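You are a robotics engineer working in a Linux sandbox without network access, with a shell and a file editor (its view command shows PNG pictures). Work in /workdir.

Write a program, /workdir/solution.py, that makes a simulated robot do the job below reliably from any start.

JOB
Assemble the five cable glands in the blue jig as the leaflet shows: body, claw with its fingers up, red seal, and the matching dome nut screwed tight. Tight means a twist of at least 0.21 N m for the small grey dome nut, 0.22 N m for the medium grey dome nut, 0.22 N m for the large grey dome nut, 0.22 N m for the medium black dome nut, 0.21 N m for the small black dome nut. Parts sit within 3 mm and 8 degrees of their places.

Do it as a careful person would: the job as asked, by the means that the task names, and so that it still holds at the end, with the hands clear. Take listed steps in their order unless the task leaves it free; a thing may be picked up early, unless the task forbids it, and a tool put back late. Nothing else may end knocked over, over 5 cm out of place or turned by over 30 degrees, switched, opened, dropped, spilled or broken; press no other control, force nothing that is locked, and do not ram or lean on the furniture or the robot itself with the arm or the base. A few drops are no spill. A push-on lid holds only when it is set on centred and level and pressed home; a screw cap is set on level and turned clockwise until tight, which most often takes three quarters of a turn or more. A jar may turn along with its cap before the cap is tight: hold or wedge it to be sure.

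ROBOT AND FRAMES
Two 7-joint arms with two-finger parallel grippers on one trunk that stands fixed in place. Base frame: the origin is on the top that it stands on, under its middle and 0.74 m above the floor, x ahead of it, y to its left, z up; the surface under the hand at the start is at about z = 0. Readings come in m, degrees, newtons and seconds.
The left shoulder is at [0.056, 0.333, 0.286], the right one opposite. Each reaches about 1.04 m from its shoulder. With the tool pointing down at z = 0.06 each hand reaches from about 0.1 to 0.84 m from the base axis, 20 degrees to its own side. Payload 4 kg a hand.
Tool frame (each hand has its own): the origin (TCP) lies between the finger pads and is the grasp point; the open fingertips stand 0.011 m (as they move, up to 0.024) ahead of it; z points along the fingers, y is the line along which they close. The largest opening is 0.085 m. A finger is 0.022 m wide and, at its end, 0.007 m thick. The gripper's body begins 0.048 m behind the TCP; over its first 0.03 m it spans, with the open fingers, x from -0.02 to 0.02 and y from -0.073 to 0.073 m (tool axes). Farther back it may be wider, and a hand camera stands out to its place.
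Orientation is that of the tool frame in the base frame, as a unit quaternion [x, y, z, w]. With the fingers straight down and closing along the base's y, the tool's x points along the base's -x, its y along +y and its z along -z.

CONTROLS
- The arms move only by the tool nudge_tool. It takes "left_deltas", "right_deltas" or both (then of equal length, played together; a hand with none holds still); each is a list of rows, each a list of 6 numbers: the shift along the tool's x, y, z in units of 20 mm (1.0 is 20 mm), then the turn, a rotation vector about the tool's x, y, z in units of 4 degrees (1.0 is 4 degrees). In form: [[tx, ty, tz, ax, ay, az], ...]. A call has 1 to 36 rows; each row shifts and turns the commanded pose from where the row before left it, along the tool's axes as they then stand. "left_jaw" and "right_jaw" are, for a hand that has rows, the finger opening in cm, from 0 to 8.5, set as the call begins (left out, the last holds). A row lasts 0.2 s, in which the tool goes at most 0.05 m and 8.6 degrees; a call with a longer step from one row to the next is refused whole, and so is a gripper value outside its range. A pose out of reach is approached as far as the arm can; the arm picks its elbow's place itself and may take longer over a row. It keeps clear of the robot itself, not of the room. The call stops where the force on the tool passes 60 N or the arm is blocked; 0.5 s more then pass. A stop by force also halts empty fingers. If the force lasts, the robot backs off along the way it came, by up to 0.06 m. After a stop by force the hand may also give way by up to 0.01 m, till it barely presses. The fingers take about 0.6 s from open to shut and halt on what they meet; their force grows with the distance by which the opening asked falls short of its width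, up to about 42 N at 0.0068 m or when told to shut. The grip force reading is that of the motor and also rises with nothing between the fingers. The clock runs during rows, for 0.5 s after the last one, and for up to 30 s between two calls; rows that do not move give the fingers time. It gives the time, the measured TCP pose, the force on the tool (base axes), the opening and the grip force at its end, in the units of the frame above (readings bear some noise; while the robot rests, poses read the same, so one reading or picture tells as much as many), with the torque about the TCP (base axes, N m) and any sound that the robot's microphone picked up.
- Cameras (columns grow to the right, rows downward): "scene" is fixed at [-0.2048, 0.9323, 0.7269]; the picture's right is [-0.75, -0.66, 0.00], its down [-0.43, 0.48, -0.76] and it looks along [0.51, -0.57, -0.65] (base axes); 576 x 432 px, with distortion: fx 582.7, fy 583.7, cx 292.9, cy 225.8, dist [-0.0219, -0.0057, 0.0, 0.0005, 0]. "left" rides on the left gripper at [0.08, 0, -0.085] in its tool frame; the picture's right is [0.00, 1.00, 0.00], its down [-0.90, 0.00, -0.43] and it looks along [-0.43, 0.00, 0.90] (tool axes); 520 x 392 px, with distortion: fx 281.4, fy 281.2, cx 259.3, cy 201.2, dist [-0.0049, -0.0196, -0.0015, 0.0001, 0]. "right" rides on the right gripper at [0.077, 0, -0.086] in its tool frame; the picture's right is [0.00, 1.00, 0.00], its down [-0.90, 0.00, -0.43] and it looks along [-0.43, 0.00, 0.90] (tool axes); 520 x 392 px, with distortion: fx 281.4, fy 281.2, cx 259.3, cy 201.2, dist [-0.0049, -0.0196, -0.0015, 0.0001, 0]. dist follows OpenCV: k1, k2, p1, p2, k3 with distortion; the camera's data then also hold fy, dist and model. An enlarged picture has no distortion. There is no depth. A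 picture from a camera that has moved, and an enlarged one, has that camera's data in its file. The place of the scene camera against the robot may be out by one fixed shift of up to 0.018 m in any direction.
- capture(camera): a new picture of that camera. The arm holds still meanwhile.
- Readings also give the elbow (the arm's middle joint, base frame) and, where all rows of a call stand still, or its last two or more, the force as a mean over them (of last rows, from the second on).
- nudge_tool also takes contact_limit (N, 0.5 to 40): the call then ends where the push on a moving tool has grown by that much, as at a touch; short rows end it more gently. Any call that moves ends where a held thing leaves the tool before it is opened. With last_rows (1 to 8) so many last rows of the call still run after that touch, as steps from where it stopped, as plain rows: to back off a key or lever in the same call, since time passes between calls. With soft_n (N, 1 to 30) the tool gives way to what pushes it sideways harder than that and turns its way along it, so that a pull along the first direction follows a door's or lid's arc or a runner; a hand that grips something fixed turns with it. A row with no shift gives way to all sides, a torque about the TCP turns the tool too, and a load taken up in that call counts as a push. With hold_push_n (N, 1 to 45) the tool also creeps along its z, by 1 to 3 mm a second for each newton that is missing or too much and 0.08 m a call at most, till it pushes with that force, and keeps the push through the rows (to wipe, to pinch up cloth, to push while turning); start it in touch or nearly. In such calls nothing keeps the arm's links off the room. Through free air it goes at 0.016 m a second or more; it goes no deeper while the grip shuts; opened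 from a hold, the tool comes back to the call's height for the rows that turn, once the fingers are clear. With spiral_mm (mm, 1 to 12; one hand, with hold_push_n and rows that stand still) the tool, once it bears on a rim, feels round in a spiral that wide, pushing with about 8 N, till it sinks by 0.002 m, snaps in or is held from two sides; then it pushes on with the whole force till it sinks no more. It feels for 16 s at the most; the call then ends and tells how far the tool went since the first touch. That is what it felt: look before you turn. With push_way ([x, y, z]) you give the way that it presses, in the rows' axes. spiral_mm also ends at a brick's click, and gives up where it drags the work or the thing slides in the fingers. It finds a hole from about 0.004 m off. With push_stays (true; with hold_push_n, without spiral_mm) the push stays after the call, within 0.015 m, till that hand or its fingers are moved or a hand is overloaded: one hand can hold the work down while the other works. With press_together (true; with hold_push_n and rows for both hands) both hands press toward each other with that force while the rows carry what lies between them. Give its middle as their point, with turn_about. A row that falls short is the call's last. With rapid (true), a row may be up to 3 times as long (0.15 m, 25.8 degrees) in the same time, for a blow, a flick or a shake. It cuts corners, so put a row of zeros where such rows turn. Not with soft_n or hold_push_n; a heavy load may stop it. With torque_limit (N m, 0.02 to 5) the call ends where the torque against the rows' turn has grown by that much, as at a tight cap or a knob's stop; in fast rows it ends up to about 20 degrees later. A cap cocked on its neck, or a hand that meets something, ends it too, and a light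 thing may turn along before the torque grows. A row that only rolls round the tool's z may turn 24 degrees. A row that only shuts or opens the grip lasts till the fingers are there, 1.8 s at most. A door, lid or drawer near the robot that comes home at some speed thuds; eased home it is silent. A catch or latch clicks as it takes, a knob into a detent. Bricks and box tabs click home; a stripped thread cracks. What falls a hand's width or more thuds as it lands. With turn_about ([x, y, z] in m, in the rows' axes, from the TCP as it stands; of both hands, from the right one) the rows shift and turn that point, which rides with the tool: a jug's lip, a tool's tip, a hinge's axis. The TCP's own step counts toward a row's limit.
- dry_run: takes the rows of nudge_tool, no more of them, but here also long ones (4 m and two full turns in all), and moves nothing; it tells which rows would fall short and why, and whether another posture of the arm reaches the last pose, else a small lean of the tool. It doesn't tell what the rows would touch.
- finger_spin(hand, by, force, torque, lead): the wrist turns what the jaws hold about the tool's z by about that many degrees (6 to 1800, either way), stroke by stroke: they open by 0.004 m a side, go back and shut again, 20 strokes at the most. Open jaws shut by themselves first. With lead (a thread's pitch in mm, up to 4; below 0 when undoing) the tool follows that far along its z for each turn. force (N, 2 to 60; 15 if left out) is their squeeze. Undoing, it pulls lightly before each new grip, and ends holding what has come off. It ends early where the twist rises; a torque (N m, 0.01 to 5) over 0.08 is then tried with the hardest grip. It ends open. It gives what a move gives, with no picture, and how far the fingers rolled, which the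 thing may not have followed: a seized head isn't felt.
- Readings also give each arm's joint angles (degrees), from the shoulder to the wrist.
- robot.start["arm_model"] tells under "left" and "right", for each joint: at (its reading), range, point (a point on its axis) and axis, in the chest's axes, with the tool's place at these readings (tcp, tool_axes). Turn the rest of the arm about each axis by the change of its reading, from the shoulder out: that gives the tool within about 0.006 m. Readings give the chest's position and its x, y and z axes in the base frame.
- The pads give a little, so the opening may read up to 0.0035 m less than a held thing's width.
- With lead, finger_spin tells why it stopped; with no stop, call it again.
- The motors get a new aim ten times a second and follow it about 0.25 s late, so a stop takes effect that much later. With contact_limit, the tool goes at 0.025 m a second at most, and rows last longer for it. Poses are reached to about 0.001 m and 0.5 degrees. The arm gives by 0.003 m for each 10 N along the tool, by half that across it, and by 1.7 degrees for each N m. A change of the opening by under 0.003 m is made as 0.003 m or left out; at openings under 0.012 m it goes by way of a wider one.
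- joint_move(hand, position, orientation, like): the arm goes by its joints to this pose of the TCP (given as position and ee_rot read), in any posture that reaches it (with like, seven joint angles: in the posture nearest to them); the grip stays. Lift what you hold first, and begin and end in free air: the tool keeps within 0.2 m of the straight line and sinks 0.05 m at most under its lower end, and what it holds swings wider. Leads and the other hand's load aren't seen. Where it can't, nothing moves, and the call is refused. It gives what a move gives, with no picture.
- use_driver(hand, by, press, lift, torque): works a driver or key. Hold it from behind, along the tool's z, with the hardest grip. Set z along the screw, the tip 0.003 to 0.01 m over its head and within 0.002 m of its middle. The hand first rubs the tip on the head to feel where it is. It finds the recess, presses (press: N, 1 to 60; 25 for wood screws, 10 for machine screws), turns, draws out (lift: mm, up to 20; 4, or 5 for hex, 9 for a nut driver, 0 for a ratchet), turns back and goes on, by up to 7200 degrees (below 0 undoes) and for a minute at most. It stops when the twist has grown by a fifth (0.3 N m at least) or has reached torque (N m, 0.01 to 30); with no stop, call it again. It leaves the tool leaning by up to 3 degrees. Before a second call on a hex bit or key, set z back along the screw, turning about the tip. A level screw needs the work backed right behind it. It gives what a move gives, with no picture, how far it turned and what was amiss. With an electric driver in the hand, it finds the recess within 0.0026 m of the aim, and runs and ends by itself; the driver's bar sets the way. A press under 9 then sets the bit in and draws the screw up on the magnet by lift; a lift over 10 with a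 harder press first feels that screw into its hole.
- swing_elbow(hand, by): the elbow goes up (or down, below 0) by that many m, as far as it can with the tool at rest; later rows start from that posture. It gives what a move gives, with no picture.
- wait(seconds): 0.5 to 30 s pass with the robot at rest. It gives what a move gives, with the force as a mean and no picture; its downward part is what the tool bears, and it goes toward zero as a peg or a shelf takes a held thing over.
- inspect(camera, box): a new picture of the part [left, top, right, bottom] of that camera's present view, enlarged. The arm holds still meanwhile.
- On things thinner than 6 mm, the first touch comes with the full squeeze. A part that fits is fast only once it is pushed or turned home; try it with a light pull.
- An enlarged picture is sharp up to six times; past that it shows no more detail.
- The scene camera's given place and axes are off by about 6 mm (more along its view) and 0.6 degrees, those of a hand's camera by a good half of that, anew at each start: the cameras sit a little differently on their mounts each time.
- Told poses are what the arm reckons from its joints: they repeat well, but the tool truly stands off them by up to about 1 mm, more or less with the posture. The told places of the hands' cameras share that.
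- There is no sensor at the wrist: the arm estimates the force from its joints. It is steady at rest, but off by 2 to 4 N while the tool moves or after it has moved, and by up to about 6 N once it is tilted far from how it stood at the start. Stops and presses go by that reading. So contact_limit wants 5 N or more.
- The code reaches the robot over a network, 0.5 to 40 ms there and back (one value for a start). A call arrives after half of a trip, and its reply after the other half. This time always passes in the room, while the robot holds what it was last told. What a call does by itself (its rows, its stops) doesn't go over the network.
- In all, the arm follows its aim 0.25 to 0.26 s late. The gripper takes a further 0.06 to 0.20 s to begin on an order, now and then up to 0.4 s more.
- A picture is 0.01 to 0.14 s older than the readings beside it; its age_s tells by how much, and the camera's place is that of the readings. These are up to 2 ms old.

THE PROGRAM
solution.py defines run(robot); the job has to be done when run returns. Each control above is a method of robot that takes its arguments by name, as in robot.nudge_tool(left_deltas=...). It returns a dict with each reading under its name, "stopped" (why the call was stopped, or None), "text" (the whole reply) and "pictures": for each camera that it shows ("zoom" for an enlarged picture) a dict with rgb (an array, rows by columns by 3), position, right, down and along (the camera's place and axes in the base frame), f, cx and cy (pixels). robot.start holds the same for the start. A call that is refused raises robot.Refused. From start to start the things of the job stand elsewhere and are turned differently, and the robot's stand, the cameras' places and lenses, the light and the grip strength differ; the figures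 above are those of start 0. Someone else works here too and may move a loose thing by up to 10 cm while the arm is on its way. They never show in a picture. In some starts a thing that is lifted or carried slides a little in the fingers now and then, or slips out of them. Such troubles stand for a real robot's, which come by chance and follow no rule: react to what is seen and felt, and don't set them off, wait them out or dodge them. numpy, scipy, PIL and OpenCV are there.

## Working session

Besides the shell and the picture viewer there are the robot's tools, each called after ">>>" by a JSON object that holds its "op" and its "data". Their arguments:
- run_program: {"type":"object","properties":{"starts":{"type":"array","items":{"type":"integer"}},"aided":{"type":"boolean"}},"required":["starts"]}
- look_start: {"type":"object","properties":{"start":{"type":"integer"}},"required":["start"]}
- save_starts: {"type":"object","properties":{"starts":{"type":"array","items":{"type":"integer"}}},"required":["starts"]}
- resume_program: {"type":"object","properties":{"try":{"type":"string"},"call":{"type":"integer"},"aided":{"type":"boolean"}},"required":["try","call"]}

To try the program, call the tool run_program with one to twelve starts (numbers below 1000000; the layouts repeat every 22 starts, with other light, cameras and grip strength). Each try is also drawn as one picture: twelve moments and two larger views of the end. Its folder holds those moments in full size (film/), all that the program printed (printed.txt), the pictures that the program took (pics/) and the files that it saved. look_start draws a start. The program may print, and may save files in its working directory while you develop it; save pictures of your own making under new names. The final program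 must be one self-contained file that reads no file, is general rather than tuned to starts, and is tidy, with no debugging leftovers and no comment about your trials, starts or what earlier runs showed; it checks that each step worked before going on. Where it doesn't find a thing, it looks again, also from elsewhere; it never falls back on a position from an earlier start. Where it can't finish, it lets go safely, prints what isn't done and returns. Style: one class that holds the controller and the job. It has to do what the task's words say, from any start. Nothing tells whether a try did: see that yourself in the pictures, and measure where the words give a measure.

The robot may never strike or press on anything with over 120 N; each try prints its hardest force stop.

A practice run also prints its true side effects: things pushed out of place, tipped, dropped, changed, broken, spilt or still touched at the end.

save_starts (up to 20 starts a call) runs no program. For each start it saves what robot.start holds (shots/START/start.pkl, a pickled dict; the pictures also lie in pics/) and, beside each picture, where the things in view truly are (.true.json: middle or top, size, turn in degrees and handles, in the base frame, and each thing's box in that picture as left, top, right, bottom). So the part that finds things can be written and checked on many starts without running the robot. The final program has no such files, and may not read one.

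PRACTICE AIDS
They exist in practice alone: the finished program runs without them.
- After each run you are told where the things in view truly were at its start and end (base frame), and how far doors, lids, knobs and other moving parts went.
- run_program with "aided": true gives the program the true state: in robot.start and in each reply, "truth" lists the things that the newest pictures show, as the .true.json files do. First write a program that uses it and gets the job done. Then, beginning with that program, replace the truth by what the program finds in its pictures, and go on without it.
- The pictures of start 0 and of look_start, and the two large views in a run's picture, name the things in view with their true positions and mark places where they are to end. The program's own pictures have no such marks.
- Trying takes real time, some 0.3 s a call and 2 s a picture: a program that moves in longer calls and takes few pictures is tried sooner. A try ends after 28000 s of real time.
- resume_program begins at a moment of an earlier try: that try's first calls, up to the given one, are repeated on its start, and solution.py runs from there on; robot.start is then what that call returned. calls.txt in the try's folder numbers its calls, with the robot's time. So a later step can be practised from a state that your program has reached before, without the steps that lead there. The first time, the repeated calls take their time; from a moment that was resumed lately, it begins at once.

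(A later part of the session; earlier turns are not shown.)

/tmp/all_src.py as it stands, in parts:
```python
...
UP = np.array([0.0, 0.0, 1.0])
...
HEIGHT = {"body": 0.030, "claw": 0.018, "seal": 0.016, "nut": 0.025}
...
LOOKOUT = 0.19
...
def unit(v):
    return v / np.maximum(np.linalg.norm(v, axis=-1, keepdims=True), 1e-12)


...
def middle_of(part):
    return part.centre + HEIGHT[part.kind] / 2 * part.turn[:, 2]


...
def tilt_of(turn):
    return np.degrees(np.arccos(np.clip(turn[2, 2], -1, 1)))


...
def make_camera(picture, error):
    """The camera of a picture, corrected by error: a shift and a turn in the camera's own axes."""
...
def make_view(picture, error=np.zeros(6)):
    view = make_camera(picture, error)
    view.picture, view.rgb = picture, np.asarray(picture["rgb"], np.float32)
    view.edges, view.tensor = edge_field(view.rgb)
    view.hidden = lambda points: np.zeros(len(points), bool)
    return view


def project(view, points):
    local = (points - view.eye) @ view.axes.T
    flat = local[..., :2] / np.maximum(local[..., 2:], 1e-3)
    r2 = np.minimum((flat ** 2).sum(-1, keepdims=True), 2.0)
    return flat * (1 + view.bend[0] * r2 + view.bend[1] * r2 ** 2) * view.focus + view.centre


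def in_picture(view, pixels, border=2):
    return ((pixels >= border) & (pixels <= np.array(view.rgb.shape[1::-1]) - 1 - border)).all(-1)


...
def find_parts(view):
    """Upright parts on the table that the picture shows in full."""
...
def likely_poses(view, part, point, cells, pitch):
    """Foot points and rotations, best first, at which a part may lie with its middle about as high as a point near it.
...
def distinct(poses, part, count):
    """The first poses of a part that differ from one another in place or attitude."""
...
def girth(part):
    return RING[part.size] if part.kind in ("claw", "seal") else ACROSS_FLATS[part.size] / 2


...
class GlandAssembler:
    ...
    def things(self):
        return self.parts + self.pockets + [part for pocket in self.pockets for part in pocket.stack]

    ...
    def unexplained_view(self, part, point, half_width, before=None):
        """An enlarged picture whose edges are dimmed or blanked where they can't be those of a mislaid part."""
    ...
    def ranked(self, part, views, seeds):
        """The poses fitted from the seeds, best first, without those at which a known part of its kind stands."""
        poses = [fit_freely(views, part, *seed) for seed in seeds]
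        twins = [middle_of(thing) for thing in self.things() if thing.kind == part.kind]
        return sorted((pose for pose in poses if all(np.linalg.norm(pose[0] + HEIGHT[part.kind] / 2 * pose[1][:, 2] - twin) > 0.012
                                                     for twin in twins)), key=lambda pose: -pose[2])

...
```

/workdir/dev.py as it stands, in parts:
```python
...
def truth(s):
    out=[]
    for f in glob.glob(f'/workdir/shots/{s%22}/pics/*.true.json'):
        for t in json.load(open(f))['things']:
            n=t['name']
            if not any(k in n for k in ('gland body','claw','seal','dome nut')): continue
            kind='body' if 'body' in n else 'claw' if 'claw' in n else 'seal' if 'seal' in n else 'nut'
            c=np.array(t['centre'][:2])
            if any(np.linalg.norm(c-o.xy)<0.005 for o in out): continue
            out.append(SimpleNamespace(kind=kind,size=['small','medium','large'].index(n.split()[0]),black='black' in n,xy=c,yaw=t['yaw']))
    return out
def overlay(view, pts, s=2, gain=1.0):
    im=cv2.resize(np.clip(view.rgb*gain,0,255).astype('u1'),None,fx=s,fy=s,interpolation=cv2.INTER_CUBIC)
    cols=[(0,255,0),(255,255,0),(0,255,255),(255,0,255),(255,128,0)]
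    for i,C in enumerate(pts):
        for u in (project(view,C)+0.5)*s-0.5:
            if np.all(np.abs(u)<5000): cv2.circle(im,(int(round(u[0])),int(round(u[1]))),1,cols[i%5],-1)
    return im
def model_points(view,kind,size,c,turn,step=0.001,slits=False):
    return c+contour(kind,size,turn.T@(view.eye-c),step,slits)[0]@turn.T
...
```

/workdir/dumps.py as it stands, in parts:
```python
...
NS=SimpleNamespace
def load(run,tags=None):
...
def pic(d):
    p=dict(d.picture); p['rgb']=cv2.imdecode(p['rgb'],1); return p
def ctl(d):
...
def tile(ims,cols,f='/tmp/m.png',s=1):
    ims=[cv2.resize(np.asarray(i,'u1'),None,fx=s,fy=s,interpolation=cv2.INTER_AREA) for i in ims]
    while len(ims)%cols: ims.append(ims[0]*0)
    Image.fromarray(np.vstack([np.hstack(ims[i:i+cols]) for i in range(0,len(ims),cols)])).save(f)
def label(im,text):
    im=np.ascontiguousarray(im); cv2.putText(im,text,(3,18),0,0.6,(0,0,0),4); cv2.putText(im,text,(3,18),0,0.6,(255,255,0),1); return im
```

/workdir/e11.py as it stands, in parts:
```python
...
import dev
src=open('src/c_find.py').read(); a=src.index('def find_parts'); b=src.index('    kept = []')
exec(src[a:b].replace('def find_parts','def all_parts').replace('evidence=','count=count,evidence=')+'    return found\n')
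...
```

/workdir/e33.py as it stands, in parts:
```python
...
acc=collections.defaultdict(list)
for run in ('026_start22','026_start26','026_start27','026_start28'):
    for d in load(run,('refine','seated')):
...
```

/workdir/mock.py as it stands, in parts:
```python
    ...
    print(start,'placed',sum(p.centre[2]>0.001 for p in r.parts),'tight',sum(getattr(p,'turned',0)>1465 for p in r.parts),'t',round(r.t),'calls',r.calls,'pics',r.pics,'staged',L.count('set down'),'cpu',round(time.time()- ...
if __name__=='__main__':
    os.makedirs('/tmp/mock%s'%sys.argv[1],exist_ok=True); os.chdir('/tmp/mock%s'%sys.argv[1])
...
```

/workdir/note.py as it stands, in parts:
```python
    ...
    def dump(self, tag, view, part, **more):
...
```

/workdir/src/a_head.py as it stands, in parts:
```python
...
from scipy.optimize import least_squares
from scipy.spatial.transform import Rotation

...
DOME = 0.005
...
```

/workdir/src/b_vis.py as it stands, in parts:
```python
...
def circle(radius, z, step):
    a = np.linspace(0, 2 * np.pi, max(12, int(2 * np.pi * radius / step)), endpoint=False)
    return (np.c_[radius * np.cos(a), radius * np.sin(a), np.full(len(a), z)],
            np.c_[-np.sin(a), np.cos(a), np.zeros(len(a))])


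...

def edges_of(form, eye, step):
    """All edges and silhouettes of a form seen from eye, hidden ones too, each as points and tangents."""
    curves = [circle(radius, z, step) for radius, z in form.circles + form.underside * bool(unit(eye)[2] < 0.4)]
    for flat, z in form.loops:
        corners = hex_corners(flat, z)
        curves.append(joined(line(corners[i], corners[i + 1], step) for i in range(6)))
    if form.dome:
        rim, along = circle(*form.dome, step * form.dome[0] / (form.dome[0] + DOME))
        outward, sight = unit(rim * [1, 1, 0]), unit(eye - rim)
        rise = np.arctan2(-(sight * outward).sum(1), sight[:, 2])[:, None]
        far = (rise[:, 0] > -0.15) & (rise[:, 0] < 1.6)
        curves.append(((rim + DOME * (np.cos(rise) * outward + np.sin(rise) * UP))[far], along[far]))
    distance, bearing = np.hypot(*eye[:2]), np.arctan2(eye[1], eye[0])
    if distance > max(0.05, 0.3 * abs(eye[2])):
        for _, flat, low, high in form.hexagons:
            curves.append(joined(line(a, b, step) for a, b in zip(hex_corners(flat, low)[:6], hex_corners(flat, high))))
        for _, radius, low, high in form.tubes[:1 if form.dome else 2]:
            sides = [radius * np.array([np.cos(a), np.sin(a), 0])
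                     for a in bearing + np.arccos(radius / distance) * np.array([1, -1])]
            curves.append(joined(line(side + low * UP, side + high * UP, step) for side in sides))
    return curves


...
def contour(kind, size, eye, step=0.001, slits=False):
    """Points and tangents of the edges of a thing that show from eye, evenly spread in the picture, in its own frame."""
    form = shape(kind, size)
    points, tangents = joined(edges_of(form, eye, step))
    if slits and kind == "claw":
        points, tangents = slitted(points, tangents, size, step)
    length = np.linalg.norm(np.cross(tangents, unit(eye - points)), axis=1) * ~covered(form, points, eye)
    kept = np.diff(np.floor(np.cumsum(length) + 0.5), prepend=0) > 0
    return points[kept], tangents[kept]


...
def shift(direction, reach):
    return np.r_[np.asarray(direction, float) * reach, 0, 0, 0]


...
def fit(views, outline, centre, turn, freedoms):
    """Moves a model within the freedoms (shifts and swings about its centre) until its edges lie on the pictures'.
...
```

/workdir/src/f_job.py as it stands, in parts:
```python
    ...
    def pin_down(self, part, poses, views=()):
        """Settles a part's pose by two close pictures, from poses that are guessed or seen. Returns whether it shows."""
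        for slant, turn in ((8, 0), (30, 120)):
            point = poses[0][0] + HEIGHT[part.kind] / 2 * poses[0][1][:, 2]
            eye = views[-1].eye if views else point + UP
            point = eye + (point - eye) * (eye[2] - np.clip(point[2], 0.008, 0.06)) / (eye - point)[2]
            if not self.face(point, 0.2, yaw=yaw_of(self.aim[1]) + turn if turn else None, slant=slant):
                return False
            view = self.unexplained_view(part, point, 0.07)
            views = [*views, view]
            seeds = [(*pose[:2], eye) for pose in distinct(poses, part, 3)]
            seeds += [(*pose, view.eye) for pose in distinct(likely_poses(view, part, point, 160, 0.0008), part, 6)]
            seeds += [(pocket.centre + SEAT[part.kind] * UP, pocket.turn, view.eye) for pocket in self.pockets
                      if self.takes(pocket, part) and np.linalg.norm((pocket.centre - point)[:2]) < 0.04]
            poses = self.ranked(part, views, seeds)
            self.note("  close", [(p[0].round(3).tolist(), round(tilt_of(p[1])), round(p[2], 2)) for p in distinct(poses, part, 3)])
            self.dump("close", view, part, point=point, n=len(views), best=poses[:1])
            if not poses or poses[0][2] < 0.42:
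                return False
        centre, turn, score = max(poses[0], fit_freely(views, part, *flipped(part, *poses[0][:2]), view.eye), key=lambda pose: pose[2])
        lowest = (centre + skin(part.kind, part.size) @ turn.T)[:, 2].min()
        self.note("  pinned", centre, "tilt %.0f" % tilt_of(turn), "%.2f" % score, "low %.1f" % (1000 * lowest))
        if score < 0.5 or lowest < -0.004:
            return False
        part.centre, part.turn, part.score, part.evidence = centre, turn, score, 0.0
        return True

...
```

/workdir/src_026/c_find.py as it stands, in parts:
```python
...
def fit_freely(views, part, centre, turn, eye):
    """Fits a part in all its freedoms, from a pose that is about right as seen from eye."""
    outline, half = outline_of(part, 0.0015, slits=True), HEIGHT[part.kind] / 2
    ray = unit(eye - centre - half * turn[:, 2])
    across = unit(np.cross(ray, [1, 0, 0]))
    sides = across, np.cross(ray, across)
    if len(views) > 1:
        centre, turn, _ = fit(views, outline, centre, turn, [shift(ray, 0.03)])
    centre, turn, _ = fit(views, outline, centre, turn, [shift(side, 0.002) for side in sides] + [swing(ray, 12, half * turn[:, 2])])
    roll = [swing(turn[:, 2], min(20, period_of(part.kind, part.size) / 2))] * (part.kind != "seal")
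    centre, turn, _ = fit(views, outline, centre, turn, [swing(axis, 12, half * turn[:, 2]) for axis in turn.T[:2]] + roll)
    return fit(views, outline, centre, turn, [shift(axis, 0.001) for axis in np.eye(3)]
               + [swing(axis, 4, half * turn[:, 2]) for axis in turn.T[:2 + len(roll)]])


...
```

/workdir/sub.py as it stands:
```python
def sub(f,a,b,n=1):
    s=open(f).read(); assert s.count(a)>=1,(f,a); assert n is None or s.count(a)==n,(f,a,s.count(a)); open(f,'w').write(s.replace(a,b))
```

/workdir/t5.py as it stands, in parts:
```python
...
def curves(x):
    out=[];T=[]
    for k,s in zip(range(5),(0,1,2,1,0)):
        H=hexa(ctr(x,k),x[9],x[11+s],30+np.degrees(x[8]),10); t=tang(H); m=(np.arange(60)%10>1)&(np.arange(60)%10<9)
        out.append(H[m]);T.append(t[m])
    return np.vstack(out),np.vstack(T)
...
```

View /tmp/m.png

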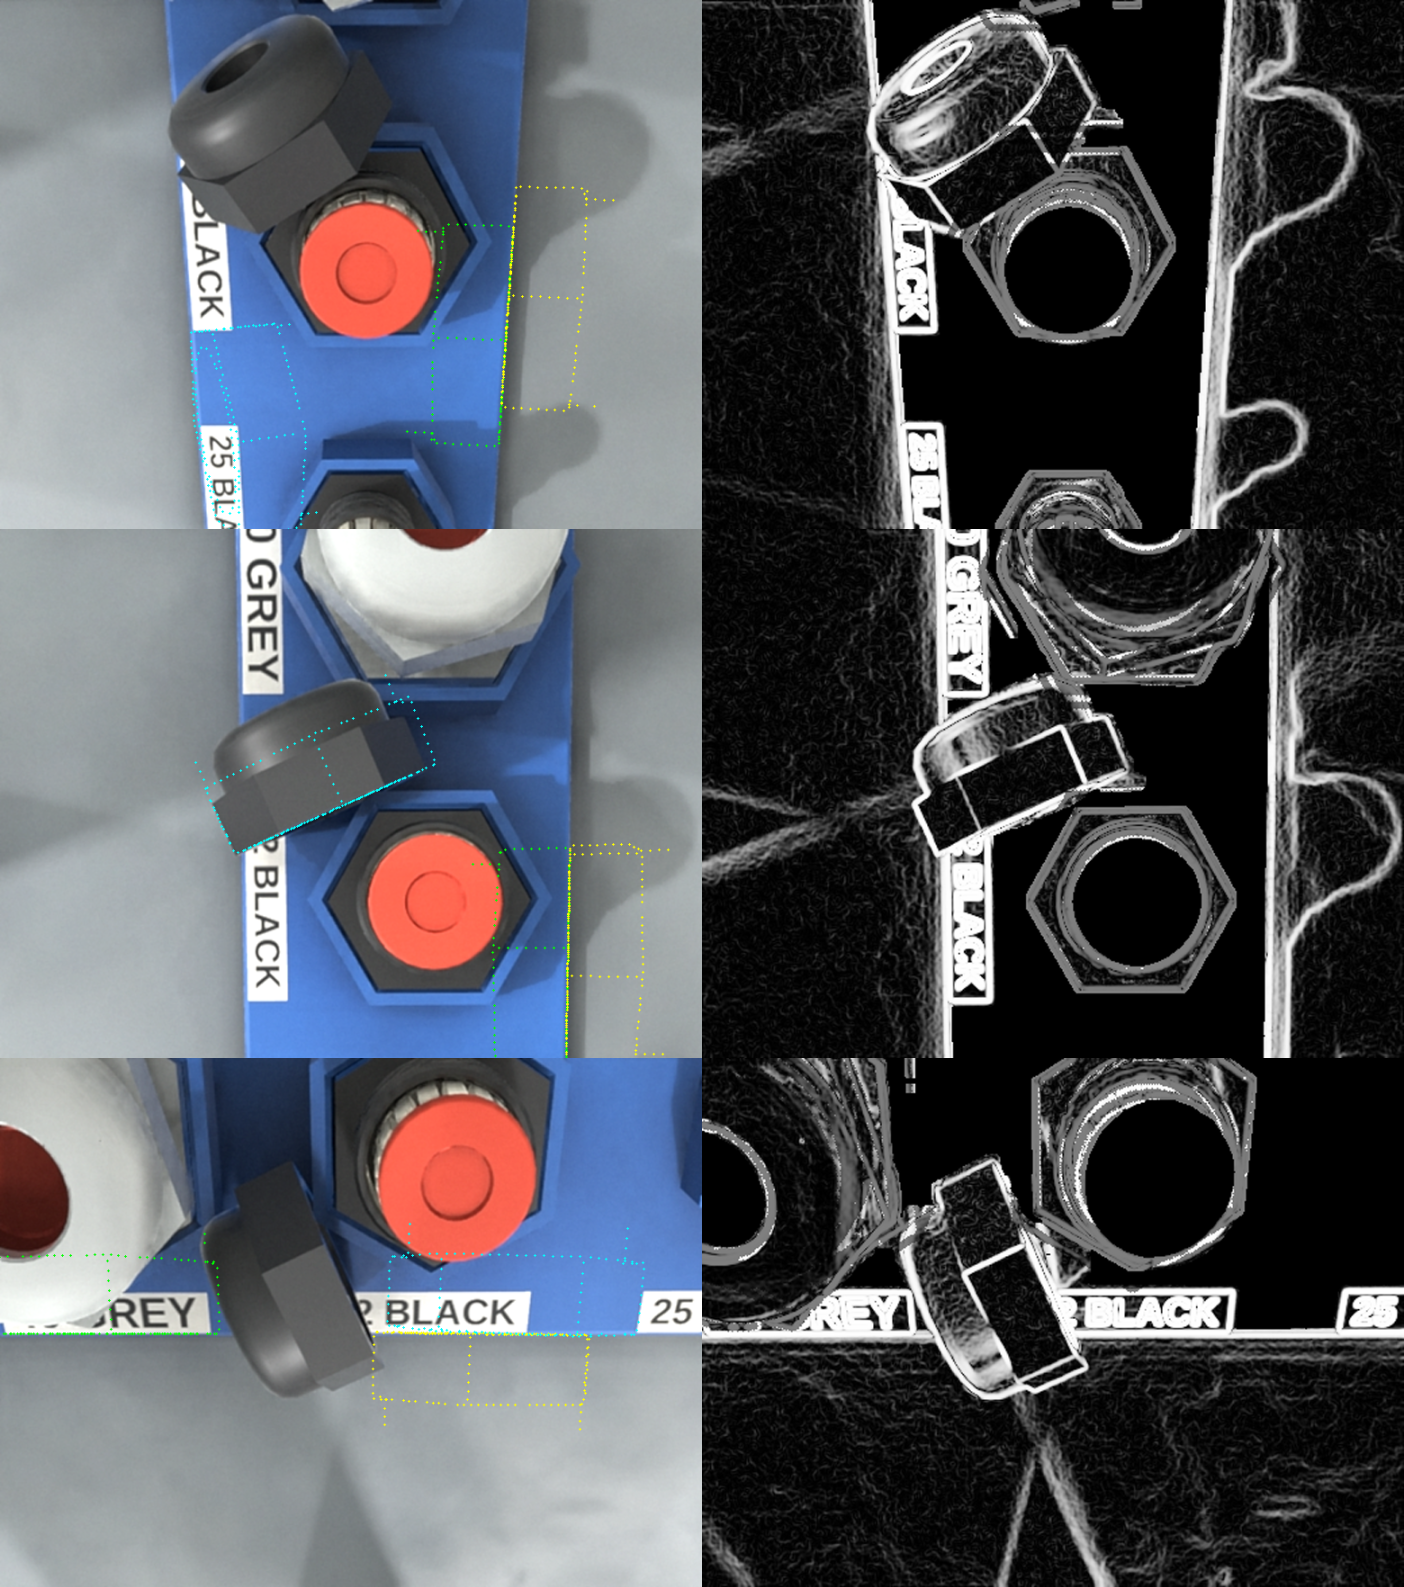

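```bash
cd /workdir; cat > e41.py <<'E'
from dumps import *
import time,collections
# single-view benchmark of the stray search against truth
def cases(runs):
    out=[]
    for run in runs:
        seen=[]
        for d in load(run,('close','examine')):
            if not d.truth: continue
            p=NS(**d.part); v=make_camera(d.picture,d.error); v.rgb=np.zeros((392,520,3))
            T=d.truth['things'] if isinstance(d.truth,dict) else d.truth
            for t in T:
                n=t['name']; kind='body' if 'body' in n else 'claw' if 'claw' in n else 'seal' if 'seal' in n else 'nut' if 'dome nut' in n else None
                if kind!=p.kind or ['small','medium','large'].index(n.split()[0])!=p.size or ('black' in n)!=p.black: continue
                c=np.array(t['centre'])
                if any(o.kind==kind and o.size==p.size and np.linalg.norm(middle_of(o)-c)<0.006 for o in d.things): continue
                u=project(v,c[None]); m=girth(p)*v.focus[0]/np.linalg.norm(v.eye-c)
                if not in_picture(v,u,m)[0] or d.tag=='close' and np.linalg.norm((c-d.point)[:2])>0.05: continue
                if sum(np.linalg.norm(c-o)<0.004 and tag==d.tag for o,tag in seen)>=(2 if d.tag=='close' else 1): continue
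                seen.append((c,d.tag)); d.c=c; out.append(d); break
    return out
if __name__=='__main__':
    k,n=map(int,sys.argv[1].split('/'))
    if not os.path.exists('/tmp/cases.pkl'): pickle.dump(cases(['026_start22','026_start26','026_start27','026_start28','027_start26','027_start27','027_start28','027_start31']),open('/tmp/cases.pkl','wb'))
    C=pickle.load(open('/tmp/cases.pkl','rb')); C=[d for d in C if d.tag=='close'] if len(sys.argv)<3 else [d for d in C if d.tag=='examine']
    for d in C[k::n]:
        g=ctl(d); p=NS(**d.part); t0=time.time()
        g.parts=[o for o in g.parts if not(o.kind=='body' and o.size==2 and o.black)]
        for o in g.things(): o.score=1
        point=d.point.copy()
        if d.tag=='close':
            if d.n==1: point[2]=0.02
            v=g.unexplained_view(p,point,0.07); seeds=[(*q,v.eye) for q in distinct(likely_poses(v,p,point,160,0.0008),p,6)]
        else:
            v=g.unexplained_view(p,point,LOOKOUT); seeds=[(*q,v.eye) for h in (0.014,0.045) for q in distinct(likely_poses(v,p,point+h*UP,320,0.00125),p,8)]
        poses=g.ranked(p,[v],seeds)
        def err(q):
            m=q[0]+HEIGHT[p.kind]/2*q[1][:,2]; return np.linalg.norm(np.cross(m-d.c,unit(v.eye-d.c)))
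        good=[q for q in poses if err(q)<0.004]; bad=[q for q in poses if err(q)>0.012]
        print(d.run[:3],d.run[-2:],'%4.0f'%d.t,p.kind,p.size,'b' if p.black else '-','good %.2f'%(good[0][2] if good else 0),'bad %.2f'%(bad[0][2] if bad else 0),'tilt %.0f'%(tilt_of(good[0][1]) if good else -1),'z %.3f'%d.c[2],'dz %.0f'%(((good[0][0]+HEIGHT[p.kind]/2*good[0][1][:,2])[2]-d.c[2])*1000 if good else 0),'%.1f'%(time.time()-t0),flush=True)
E
cat > b41.sh <<'E'
#!/bin/sh
export OMP_NUM_THREADS=1 OPENBLAS_NUM_THREADS=1
python3 e41.py 0/${N:-2} $2 > /tmp/a.txt & python3 e41.py 1/${N:-2} $2 > /tmp/b.txt; wait; sort /tmp/a.txt /tmp/b.txt > $1
awk '{n++; if($8>0.42)g++; if($8>0.42&&$8>$10)t++; if($10>0.42)b++; s+=$8; sb+=$10; tt+=$NF} END{print n,"good>0.42",g,"top",t,"bad>0.42",b,"mean good",s/n,"mean bad",sb/n,"time",tt/n}' $1
E
chmod +x b41.sh; python3 e41.py 0/1000; time ./b41.sh /tmp/r0.txt; awk '$8<0.45||$8<$10' /tmp/r0.txt
```

```text
026 22  107 body 1 - good 0.79 bad 0.00 tilt 2 z 0.015 dz 2 1.0
229 good>0.42 197 top 196 bad>0.42 15 mean good 0.655197 mean bad 0.070393 time 1.07598
026 22 2112 seal 1 - good 0.40 bad 0.00 tilt 21 z 0.047 dz -27 0.9
026 26  149 body 2 - good 0.37 bad 0.00 tilt 174 z 0.015 dz 13 1.3
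026 26  224 body 2 - good 0.34 bad 0.00 tilt 175 z 0.015 dz 12 1.4
026 26  494 body 2 - good 0.38 bad 0.00 tilt 170 z 0.015 dz 17 1.3
026 26  664 body 2 - good 0.00 bad 0.00 tilt -1 z 0.015 dz 0 1.3
026 26  935 body 0 - good 0.00 bad 0.16 tilt -1 z 0.016 dz 0 1.1
026 26 1072 body 0 b good 0.00 bad 0.33 tilt -1 z 0.016 dz 0 1.4
026 26 1444 claw 1 - good 0.30 bad 0.48 tilt 35 z 0.041 dz 18 1.5
026 26 1739 claw 0 - good 0.38 bad 0.51 tilt 34 z 0.009 dz 48 1.3
026 27  320 body 1 b good 0.33 bad 0.00 tilt 163 z 0.015 dz 27 1.3
026 27  379 body 1 b good 0.35 bad 0.00 tilt 175 z 0.015 dz 29 0.9
026 27  447 body 1 b good 0.35 bad 0.00 tilt 160 z 0.015 dz 29 0.8
026 27  507 body 1 b good 0.35 bad 0.00 tilt 19 z 0.015 dz 30 1.4
026 27  857 body 0 b good 0.00 bad 0.40 tilt -1 z 0.016 dz 0 1.2
026 27 1077 body 0 b good 0.00 bad 0.40 tilt -1 z 0.016 dz 0 1.3
026 27 1262 claw 2 - good 0.32 bad 0.00 tilt 16 z 0.009 dz 34 1.0
026 27 2159 seal 1 - good 0.32 bad 0.00 tilt 28 z 0.047 dz -33 0.6
026 27 2806 seal 0 - good 0.34 bad 0.00 tilt 88 z 0.008 dz 51 0.6
026 27 4306 nut 1 - good 0.35 bad 0.44 tilt 79 z 0.021 dz -5 1.6
026 27 4312 nut 1 - good 0.65 bad 0.77 tilt 87 z 0.021 dz 2 1.7
026 28  129 body 2 - good 0.38 bad 0.00 tilt 177 z 0.015 dz 11 1.3
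026 28  602 body 2 - good 0.00 bad 0.00 tilt -1 z 0.015 dz 0 1.5
026 28  611 body 2 - good 0.28 bad 0.00 tilt 12 z 0.015 dz 26 1.5
026 28  797 body 1 b good 0.26 bad 0.00 tilt 23 z 0.015 dz 30 1.3
027 27  108 body 1 - good 0.36 bad 0.40 tilt 85 z 0.021 dz 2 1.4
027 27  115 body 1 - good 0.35 bad 0.31 tilt 25 z 0.021 dz 37 0.8
027 27  312 body 1 b good 0.41 bad 0.00 tilt 120 z 0.021 dz 21 1.1
027 27  504 body 0 b good 0.25 bad 0.14 tilt 25 z 0.015 dz 29 1.4
027 27  748 seal 2 - good 0.00 bad 0.00 tilt -1 z 0.008 dz 0 0.4
027 28   84 body 2 - good 0.41 bad 0.00 tilt 12 z 0.036 dz -15 1.7
027 28  153 body 2 - good 0.44 bad 0.00 tilt 175 z 0.017 dz 11 1.1
027 28  316 body 1 b good 0.37 bad 0.00 tilt 169 z 0.015 dz -1 0.9
027 31  471 claw 2 - good 0.00 bad 0.58 tilt -1 z 0.045 dz 0 1.6
027 31  528 claw 2 - good 0.40 bad 0.00 tilt 9 z 0.009 dz 9 1.2
real	2m4.494s
user	4m2.379s
sys	0m1.922s
```

```bash
cd /workdir; cp -r src src_027; python3 - <<'E'
from sub import sub
e='src/e_job.py'; f='src/f_job.py'; b='src/b_vis.py'; c='src/c_find.py'
sub('src/a_head.py','from scipy.spatial.transform','from scipy.spatial import cKDTree\nfrom scipy.spatial.transform')
sub(b,'''def edges_of(form, eye, step):''','''def as_seen(points, eye):
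    """The points as a camera at eye sees them, laid on the plane through the origin that faces it."""
    across = unit(np.cross(eye, [0.3, 0.7, 0.1]))
    flat = (points - eye) * (eye @ eye) / ((eye - points) @ eye)[:, None]
    return flat @ np.array([across, np.cross(unit(eye), across)]).T


def dome_outline(form, eye, step):
    radius, height = form.dome
    rings = [(radius + DOME * np.cos(a), height + DOME * np.sin(a)) for a in np.radians(np.arange(0, 91, 15))]
    points = np.vstack([circle(r, z, r / 10)[0] for r, z in rings + [(radius + DOME, form.loops[0][1])]])
    corners = points[cv2.convexHull(as_seen(points, eye).astype(np.float32), returnPoints=False).ravel()]
    sides = np.roll(corners, -1, 0) - corners
    ends = np.cumsum(np.linalg.norm(sides, axis=1))
    marks = np.arange(0, ends[-1], step)
    i = np.searchsorted(ends, marks)
    points = corners[i] + sides[i] - unit(sides[i]) * (ends[i] - marks)[:, None]
    above = points[:, 2] > form.loops[0][1] + 0.0005
    return points[above], unit(sides[i])[above]


def edges_of(form, eye, step):''')
sub(b,'''        rim, along = circle(*form.dome, step * form.dome[0] / (form.dome[0] + DOME))
        outward, sight = unit(rim * [1, 1, 0]), unit(eye - rim)
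        rise = np.arctan2(-(sight * outward).sum(1), sight[:, 2])[:, None]
        far = (rise[:, 0] > -0.15) & (rise[:, 0] < 1.6)
        curves.append(((rim + DOME * (np.cos(rise) * outward + np.sin(rise) * UP))[far], along[far]))
''','''        curves.append(dome_outline(form, eye, step))
''')
sub(b,'form.tubes[:1 if form.dome else 2]','form.tubes[:0 if form.dome else 2]')
sub(b,'''    kept = np.diff(np.floor(np.cumsum(length) + 0.5), prepend=0) > 0
    return points[kept], tangents[kept]
''','''    kept = np.flatnonzero(np.diff(np.floor(np.cumsum(length) + 0.5), prepend=0))
    if abs(unit(eye)[2]) < 0.5:
        kept = np.delete(kept, cKDTree(as_seen(points[kept], eye)).query_pairs(0.45 * step, output_type="ndarray")[:, 1])
    return points[kept], tangents[kept]
''')
sub(c,'''    if len(views) > 1:
        centre, turn, _ = fit(views, outline, centre, turn, [shift(ray, 0.03)])
''','''    centre, turn, _ = fit(views, outline, centre, turn, [shift(ray, 0.03 if len(views) > 1 else 0.018)])
''')
sub('e41.py',"seeds=[(*q,v.eye) for q in distinct(likely_poses(v,p,point,160,0.0008),p,6)]","seeds=[(*q,v.eye) for h in (0.014,0.04) for q in distinct(likely_poses(v,p,point*[1,1,0]+h*UP,192,0.0008),p,4)]")
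E
time ./b41.sh /tmp/r1.txt; awk '$8<0.45||$8<$10' /tmp/r1.txt
```

```text
229 good>0.42 218 top 215 bad>0.42 9 mean good 0.703537 mean bad 0.0542358 time 1.68559
026 22 2117 seal 1 - good 0.43 bad 0.00 tilt 140 z 0.047 dz -4 1.0
026 26  664 body 2 - good 0.34 bad 0.00 tilt 170 z 0.015 dz 12 2.3
026 26 1072 body 0 b good 0.00 bad 0.40 tilt -1 z 0.016 dz 0 1.6
026 26 1378 claw 1 - good 0.40 bad 0.00 tilt 36 z 0.009 dz 5 2.4
026 26 2066 claw 0 - good 0.27 bad 0.05 tilt 46 z 0.010 dz 29 2.2
026 27  857 body 0 b good 0.00 bad 0.41 tilt -1 z 0.016 dz 0 1.9
026 27 1077 body 0 b good 0.00 bad 0.46 tilt -1 z 0.016 dz 0 2.1
026 28  602 body 2 - good 0.27 bad 0.00 tilt 177 z 0.015 dz 24 1.8
026 28  611 body 2 - good 0.27 bad 0.00 tilt 175 z 0.015 dz 23 1.7
026 28  824 body 1 b good 0.43 bad 0.00 tilt 172 z 0.015 dz -1 1.5
026 28 1389 body 1 b good 0.33 bad 0.00 tilt 99 z 0.021 dz -3 2.2
027 27 1034 claw 0 - good 0.67 bad 0.91 tilt 12 z 0.015 dz 1 2.0
027 31  117 body 2 - good 0.42 bad 0.25 tilt 77 z 0.025 dz -14 1.9
027 31  471 claw 2 - good 0.48 bad 0.66 tilt 7 z 0.045 dz -3 1.6
027 31  494 claw 2 - good 0.53 bad 0.61 tilt 7 z 0.045 dz -3 2.7
027 31  528 claw 2 - good 0.40 bad 0.00 tilt 171 z 0.009 dz 4 1.3
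027 31  723 claw 1 - good 0.43 bad 0.00 tilt 18 z 0.009 dz 7 1.6
real	3m15.583s
user	6m21.826s
sys	0m1.927s
```

```bash
cd /workdir; cat > e42.py <<'E'
from dumps import *
C=pickle.load(open('/tmp/cases.pkl','rb')); ims=[]
for a in sys.argv[1:]:
    r,t=a.split(':'); d=min((d for d in C if d.run[:3]+d.run[-2:]==r),key=lambda d:abs(d.t-float(t))); g=ctl(d); p=NS(**d.part); v=g.unexplained_view(p,d.point,0.07)
    seeds=[(*q,v.eye) for h in (0.014,0.04) for q in distinct(likely_poses(v,p,d.point*[1,1,0]+h*UP,192,0.0008),p,4)]
    poses=g.ranked(p,[v],seeds)
    print(a,d.point.round(3),d.c,[(q[0].round(3).tolist(),round(tilt_of(q[1])),round(q[2],2)) for q in poses[:4]])
    ims.append(label(overlay(v,[model_points(v,p.kind,p.size,q[0],q[1],0.0015) for q in poses[:1]],1.3,1.3),a))
    v.rgb=np.dstack([np.linalg.norm(v.edges,axis=2)*255]*3); ims.append(overlay(v,[],1.3))
tile(ims,4,s=0.62)
E
python3 e42.py 02626:664 02626:1072 02627:857 02628:602 02626:2066 02727:1034 02731:471 02731:528
```

```text
02626:664 [0.525 0.151 0.015] [0.524 0.151 0.015] [([0.528, 0.151, 0.042], 170, 0.34), ([0.538, 0.151, 0.027], 23, 0.24), ([0.527, 0.152, 0.023], 8, 0.19), ([0.528, 0.141, 0.034], 36, 0.19)]
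02626:1072 [0.43  0.304 0.015] [0.43  0.305 0.016] [([0.464, 0.252, -0.001], 54, 0.4), ([0.449, 0.272, 0.018], 126, 0.38), ([0.448, 0.284, 0.029], 38, 0.34), ([0.455, 0.28, 0.033], 58, 0.33)]
02627:857 [0.4   0.554 0.036] [0.355 0.537 0.016] [([0.429, 0.526, -0.004], 26, 0.41), ([0.431, 0.544, 0.056], 170, 0.36), ([0.443, 0.538, 0.002], 32, 0.36), ([0.424, 0.533, 0.028], 28, 0.36)]
02628:602 [0.457 0.578 0.015] [0.462 0.58  0.015] [([0.462, 0.583, 0.054], 177, 0.27), ([0.475, 0.573, 0.018], 30, 0.27), ([0.476, 0.586, 0.024], 26, 0.26)]
02626:2066 [0.118 0.339 0.01 ] [0.118 0.339 0.01 ] [([0.139, 0.362, 0.033], 46, 0.27), ([0.114, 0.354, 0.012], 66, 0.21), ([0.145, 0.363, 0.035], 57, 0.19), ([0.122, 0.356, 0.006], 50, 0.18)]
02727:1034 [0.254 0.624 0.06 ] [0.254 0.611 0.015] [([0.291, 0.648, 0.004], 9, 0.91), ([0.291, 0.648, 0.025], 4, 0.68), ([0.251, 0.607, 0.007], 12, 0.67), ([0.253, 0.612, 0.019], 171, 0.61)]
02731:471 [0.296 0.384 0.06 ] [0.293 0.384 0.045] [([0.291, 0.395, 0.026], 176, 0.66), ([0.291, 0.395, 0.009], 3, 0.57), ([0.287, 0.385, 0.018], 156, 0.52), ([0.29, 0.382, 0.033], 7, 0.48)]
02731:528 [0.401 0.364 0.01 ] [0.402 0.365 0.009] [([0.405, 0.364, 0.021], 171, 0.4), ([0.407, 0.364, 0.022], 148, 0.4), ([0.403, 0.364, 0.005], 9, 0.38), ([0.403, 0.363, 0.02], 155, 0.32)]
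```

View /tmp/m.png

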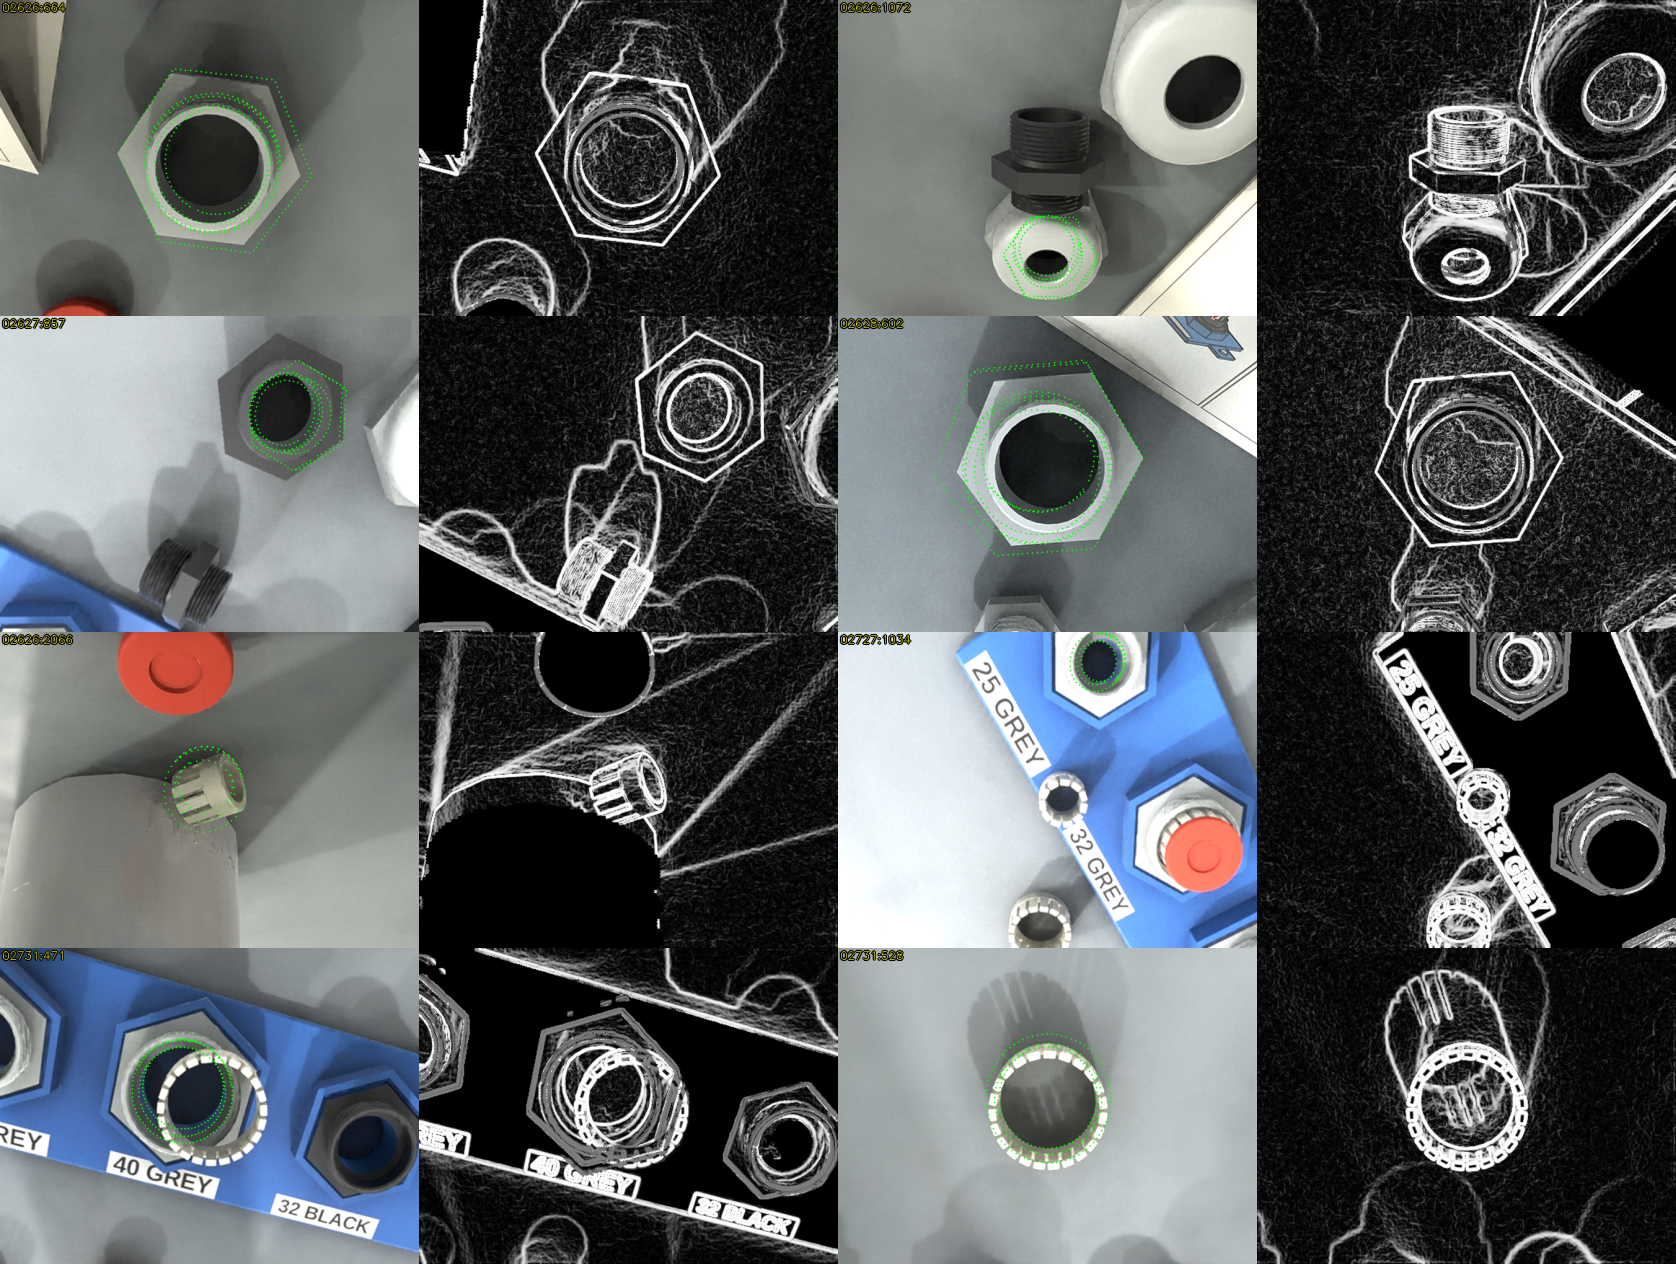

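```bash
cd /workdir; python3 - <<'E'
import glob,re,collections,numpy as np
first=[];later=[]
for f in sorted(glob.glob('/workdir/runs/02[2467]_*/log.txt')):
    S=[l for l in open(f) if l.split()[1]=='survey']
    P=lambda l:[(m[0],float(m[1]),float(m[2]),float(m[3])) for m in re.findall(r'(\w+)\(([-.\d]+),([-.\d]+)\):([.\d]+)',l)]
    a=P(S[0]); first+=[x[3] for x in a]
    if len(a)!=20 or min(x[3] for x in a)<0.6: print(f[14:25],len(a),[x for x in a if x[3]<0.6])
    new={(x[0],round(x[1],2),round(x[2],2),x[3]) for l in S[1:] for x in P(l) if not any(y[0]==x[0] and np.hypot(x[1]-y[1],x[2]-y[2])<0.02 for y in a)}
    if new: print('   later',f[14:25],sorted({(n[0],n[3]) for n in new}))
print(np.quantile(first,[0,.01,.05,.5]))
E
```

```text
022_start11 19 []
   later 022_start11 [('seal0', 0.93)]
   later 024_start34 [('nut2', 0.84), ('nut2', 0.86), ('nut2', 0.87), ('seal0', 0.41), ('seal0', 0.44), ('seal1', 0.88), ('seal1', 0.9), ('seal1', 0.93)]
   later 024_start38 [('body0', 0.43), ('body0', 0.44), ('body0b', 0.43), ('body0b', 0.45), ('claw0', 0.73), ('claw0', 0.86)]
   later 026_start22 [('body0b', 0.4), ('body0b', 0.69), ('body0b', 0.7), ('body1b', 0.62), ('claw2', 0.75), ('seal1', 0.73), ('seal1', 0.74), ('seal1', 0.94)]
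   later 026_start26 [('body1', 0.72), ('body1', 0.73), ('body2', 0.82), ('body2', 0.83), ('body2', 0.84), ('nut0', 0.86), ('nut0', 0.92), ('nut0', 0.93), ('nut1b', 0.79), ('seal1', 0.91), ('seal1', 0.92), ('seal1', 0.93)]
026_start27 20 [('claw0', 0.126, 0.529, 0.46)]
   later 026_start27 [('body0', 0.46), ('body0', 0.49), ('body1b', 0.63), ('body1b', 0.69), ('body1b', 0.71), ('body2b', 0.8), ('body2b', 0.82), ('claw0', 0.79), ('seal1', 0.91)]
026_start28 20 [('claw0', 0.037, 0.405, 0.58), ('nut0b', 0.472, 0.138, 0.59)]
   later 026_start28 [('body1', 0.74), ('body1b', 0.4), ('body1b', 0.48), ('body2', 0.68), ('body2b', 0.45), ('body2b', 0.47), ('nut0b', 0.42)]
   later 027_start27 [('body0b', 0.43), ('body2b', 0.55), ('body2b', 0.56)]
027_start28 20 [('claw0', 0.037, 0.405, 0.59)]
[0.46   0.6194 0.67   0.82  ]
```

```bash
cd /workdir; cat > e43.py <<'E'
from dumps import *
C=pickle.load(open('/tmp/cases.pkl','rb')); R={}
for l in open('/tmp/r1.txt'):
    w=l.split(); R[w[0]+w[1],int(w[2])]=(float(w[7]),float(w[11]))
for d in C:
    k=(d.run[:3]+d.run[-2:],int('%.0f'%d.t))
    if d.tag!='close' or k not in R or R[k][1]<40: continue
    v=make_view(pic(d),d.error); p=NS(**d.part)
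    if unit(v.eye-d.c)[2]<0.9: continue
    F=[q for q in find_parts(v) if np.linalg.norm((q.centre-d.c)[:2])<0.02]
    if F: print(k,p.kind,p.size,p.black,R[k],[(q.kind,q.size,q.black,round(q.score,2)) for q in F])
E
python3 e43.py; grep -n -E 'look body|survey' runs/026_start26/log.txt | cut -c1-330 | head -20
```

```text
('02622', 756) seal 1 False (0.92, 177.0) [('seal', 1, False, np.float64(0.59))]
('02622', 1035) seal 1 False (0.92, 177.0) [('seal', 1, False, np.float64(0.55))]
('02622', 1233) seal 1 False (0.92, 177.0) [('seal', 1, False, np.float64(0.52))]
('02622', 1475) seal 1 False (0.91, 177.0) [('seal', 1, False, np.float64(0.53))]
('02626', 90) body 2 False (0.86, 180.0) [('body', 1, False, np.float64(0.46))]
('02626', 100) body 2 False (0.85, 180.0) [('body', 1, False, np.float64(0.43))]
('02626', 340) body 2 False (0.85, 180.0) [('body', 1, False, np.float64(0.43))]
('02626', 379) body 2 False (0.88, 180.0) [('body', 1, False, np.float64(0.43))]
('02626', 415) body 2 False (0.82, 180.0) [('body', 1, False, np.float64(0.43))]
('02626', 488) body 2 False (0.81, 180.0) [('body', 1, True, np.float64(0.42))]
('02626', 494) body 2 False (0.81, 180.0) [('body', 1, True, np.float64(0.49))]
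('02626', 664) body 2 False (0.34, 170.0) [('body', 1, False, np.float64(0.41))]
('02626', 827) body 1 False (0.58, 178.0) [('body', 1, False, np.float64(0.73))]
('02626', 883) body 0 False (0.62, 170.0) [('body', 0, False, np.float64(0.42))]
('02626', 1371) claw 1 False (0.6, 171.0) [('claw', 1, False, np.float64(0.75))]
('02626', 1430) claw 1 False (0.61, 53.0) [('claw', 2, False, np.float64(0.44))]
('02626', 1444) claw 1 False (0.6, 40.0) [('nut', 1, False, np.float64(0.41))]
('02626', 1499) claw 1 False (0.63, 172.0) [('claw', 1, False, np.float64(0.71))]
('02627', 1123) body 0 True (0.78, 174.0) [('body', 0, True, np.float64(0.72))]
('02627', 1250) claw 2 False (0.64, 170.0) [('claw', 2, False, np.float64(0.69))]
('02627', 2015) seal 2 False (0.71, 156.0) [('seal', 2, False, np.float64(0.56))]
('02627', 2024) seal 2 False (0.54, 167.0) [('body', 2, True, np.float64(0.47))]
('02627', 2612) claw 1 False (0.69, 172.0) [('claw', 1, False, np.float64(0.7))]
('02628', 84) body 2 False (0.74, 178.0) [('body', 1, False, np.float64(0.4))]
('02628', 231) body 2 False (0.85, 180.0) [('body', 1, False, np.float64(0.4))]
('02628', 611) body 2 False (0.27, 175.0) [('body', 1, False, np.float64(0.44))]
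('02628', 2494) seal 0 False (0.87, 179.0) [('seal', 0, False, np.float64(0.69))]
('02628', 2502) seal 0 False (0.82, 176.0) [('seal', 0, False, np.float64(0.56))]
('02628', 2558) seal 0 False (0.86, 176.0) [('seal', 0, False, np.float64(0.58))]
('02726', 88) body 2 False (0.87, 171.0) [('body', 1, False, np.float64(0.49))]
('02726', 99) body 2 False (0.9, 171.0) [('body', 1, True, np.float64(0.54))]
('02731', 528) claw 2 False (0.4, 171.0) [('claw', 2, False, np.float64(0.74))]
('02731', 715) claw 1 False (0.62, 172.0) [('claw', 1, False, np.float64(0.7))]
7:70 survey body0(0.337,0.149):0.88 body0b(0.366,0.252):0.76 body1(0.414,0.598):0.90 body1b(0.365,0.517):0.75 body2(0.387,0.366):0.92 claw0(0.179,0.648):0.73 claw0(0.173,0.525):0.80 claw1(0.330,0.639):0.89 claw1(0.172,0.458):0.76 claw2(0.403,0.678):0.76 nut0(0.205,0.301):0.69 nut0b(0.142,0.157):0.75 nut1b(0.431,0.443):0.63 nut1(
9:75 look body 2 [0.387, 0.366] body2:0.85 slant 1
134:603 survey body0(0.337,0.149):0.88 body0b(0.365,0.252):0.84 body1(0.414,0.598):0.90 body1(0.526,0.152):0.72 body1b(0.364,0.518):0.90 claw0(0.173,0.526):0.89 claw0(0.179,0.649):0.73 claw1(0.330,0.639):0.89 claw1(0.171,0.458):0.81 claw2(0.403,0.678):0.76 nut0b(0.142,0.157):0.75 nut0(0.205,0.302):0.85 nut1(0.444,0.271):0.88 nut
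136:645 survey body0b(0.365,0.252):0.84 body0(0.337,0.149):0.93 body1b(0.364,0.518):0.90 body1(0.414,0.598):0.96 body2(0.525,0.151):0.83 claw0(0.173,0.526):0.89 claw0(0.178,0.648):0.70 claw1(0.330,0.639):0.89 claw1(0.171,0.458):0.81 claw2(0.403,0.677):0.76 nut0(0.205,0.302):0.85 nut0b(0.142,0.158):0.78 nut1(0.444,0.271):0.88 nut
138:650 look body 2 [0.525, 0.151] body1b:0.61 slant 2
164:811 look body 1 [0.414, 0.598] body1:0.93 slant 1
179:839 look body 1 [0.364, 0.518] body1b:0.71 slant 1
193:859 look body 0 [0.337, 0.149] body0:0.94 slant 1
234:974 look body 0 [0.413, 0.624] claw2:0.73 body0:0.81 slant 11
248:995 look body 0 [0.365, 0.252] body0b:0.70 slant 11
314:1213 look body 0 [0.397, 0.585] body0b:0.77 slant 2
562:1894 survey body1(0.526,0.152):0.73 claw2(0.403,0.677):0.73 nut0b(0.142,0.158):0.78 nut0(0.205,0.302):0.86 nut1b(0.434,0.576):0.79 nut1(0.450,0.271):0.90 nut2(0.456,0.352):0.86 seal0(0.414,0.117):0.91 seal0(0.192,0.223):0.92 seal1(0.121,0.605):0.91 seal1(0.149,0.383):0.91 seal2(0.441,0.181):0.90
564:1937 survey body2(0.524,0.151):0.82 claw2(0.403,0.677):0.73 nut0(0.205,0.302):0.86 nut0b(0.143,0.158):0.79 nut1b(0.434,0.576):0.79 nut1(0.450,0.271):0.90 nut2(0.456,0.351):0.85 seal0(0.413,0.117):0.91 seal0(0.192,0.224):0.92 seal1(0.121,0.605):0.91 seal1(0.149,0.383):0.89 seal2(0.441,0.181):0.92
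637:2194 survey body2(0.524,0.151):0.82 claw2(0.403,0.677):0.73 nut0b(0.143,0.158):0.79 nut0(0.343,0.125):0.86 nut1b(0.434,0.576):0.79 nut1(0.450,0.270):0.88 nut2(0.456,0.352):0.87 seal0(0.414,0.117):0.91 seal0(0.192,0.223):0.92 seal1(0.121,0.605):0.91 seal1(0.193,0.636):0.93 seal2(0.441,0.181):0.92
639:2237 survey body2(0.525,0.151):0.84 claw2(0.403,0.677):0.73 nut0(0.342,0.124):0.92 nut0b(0.143,0.157):0.76 nut1b(0.434,0.576):0.79 nut1(0.450,0.270):0.88 nut2(0.455,0.351):0.86 seal0(0.192,0.223):0.92 seal0(0.413,0.117):0.91 seal1(0.121,0.605):0.91 seal1(0.193,0.636):0.91 seal2(0.441,0.181):0.92
694:2472 survey body2(0.525,0.151):0.84 claw2(0.403,0.677):0.73 nut0(0.342,0.124):0.92 nut0b(0.143,0.158):0.74 nut1b(0.434,0.576):0.79 nut1(0.450,0.270):0.90 nut2(0.456,0.352):0.86 seal0(0.415,0.117):0.92 seal0(0.192,0.223):0.93 seal1(0.121,0.605):0.91 seal1(0.193,0.636):0.92 seal2(0.441,0.181):0.91
696:2515 survey body2(0.525,0.151):0.84 claw2(0.403,0.677):0.73 nut0(0.343,0.124):0.93 nut0b(0.142,0.158):0.80 nut1b(0.434,0.576):0.79 nut1(0.450,0.270):0.90 nut2(0.455,0.351):0.91 seal0(0.192,0.223):0.93 seal0(0.414,0.116):0.93 seal1(0.121,0.605):0.91 seal1(0.193,0.636):0.93 seal2(0.442,0.181):0.93
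```

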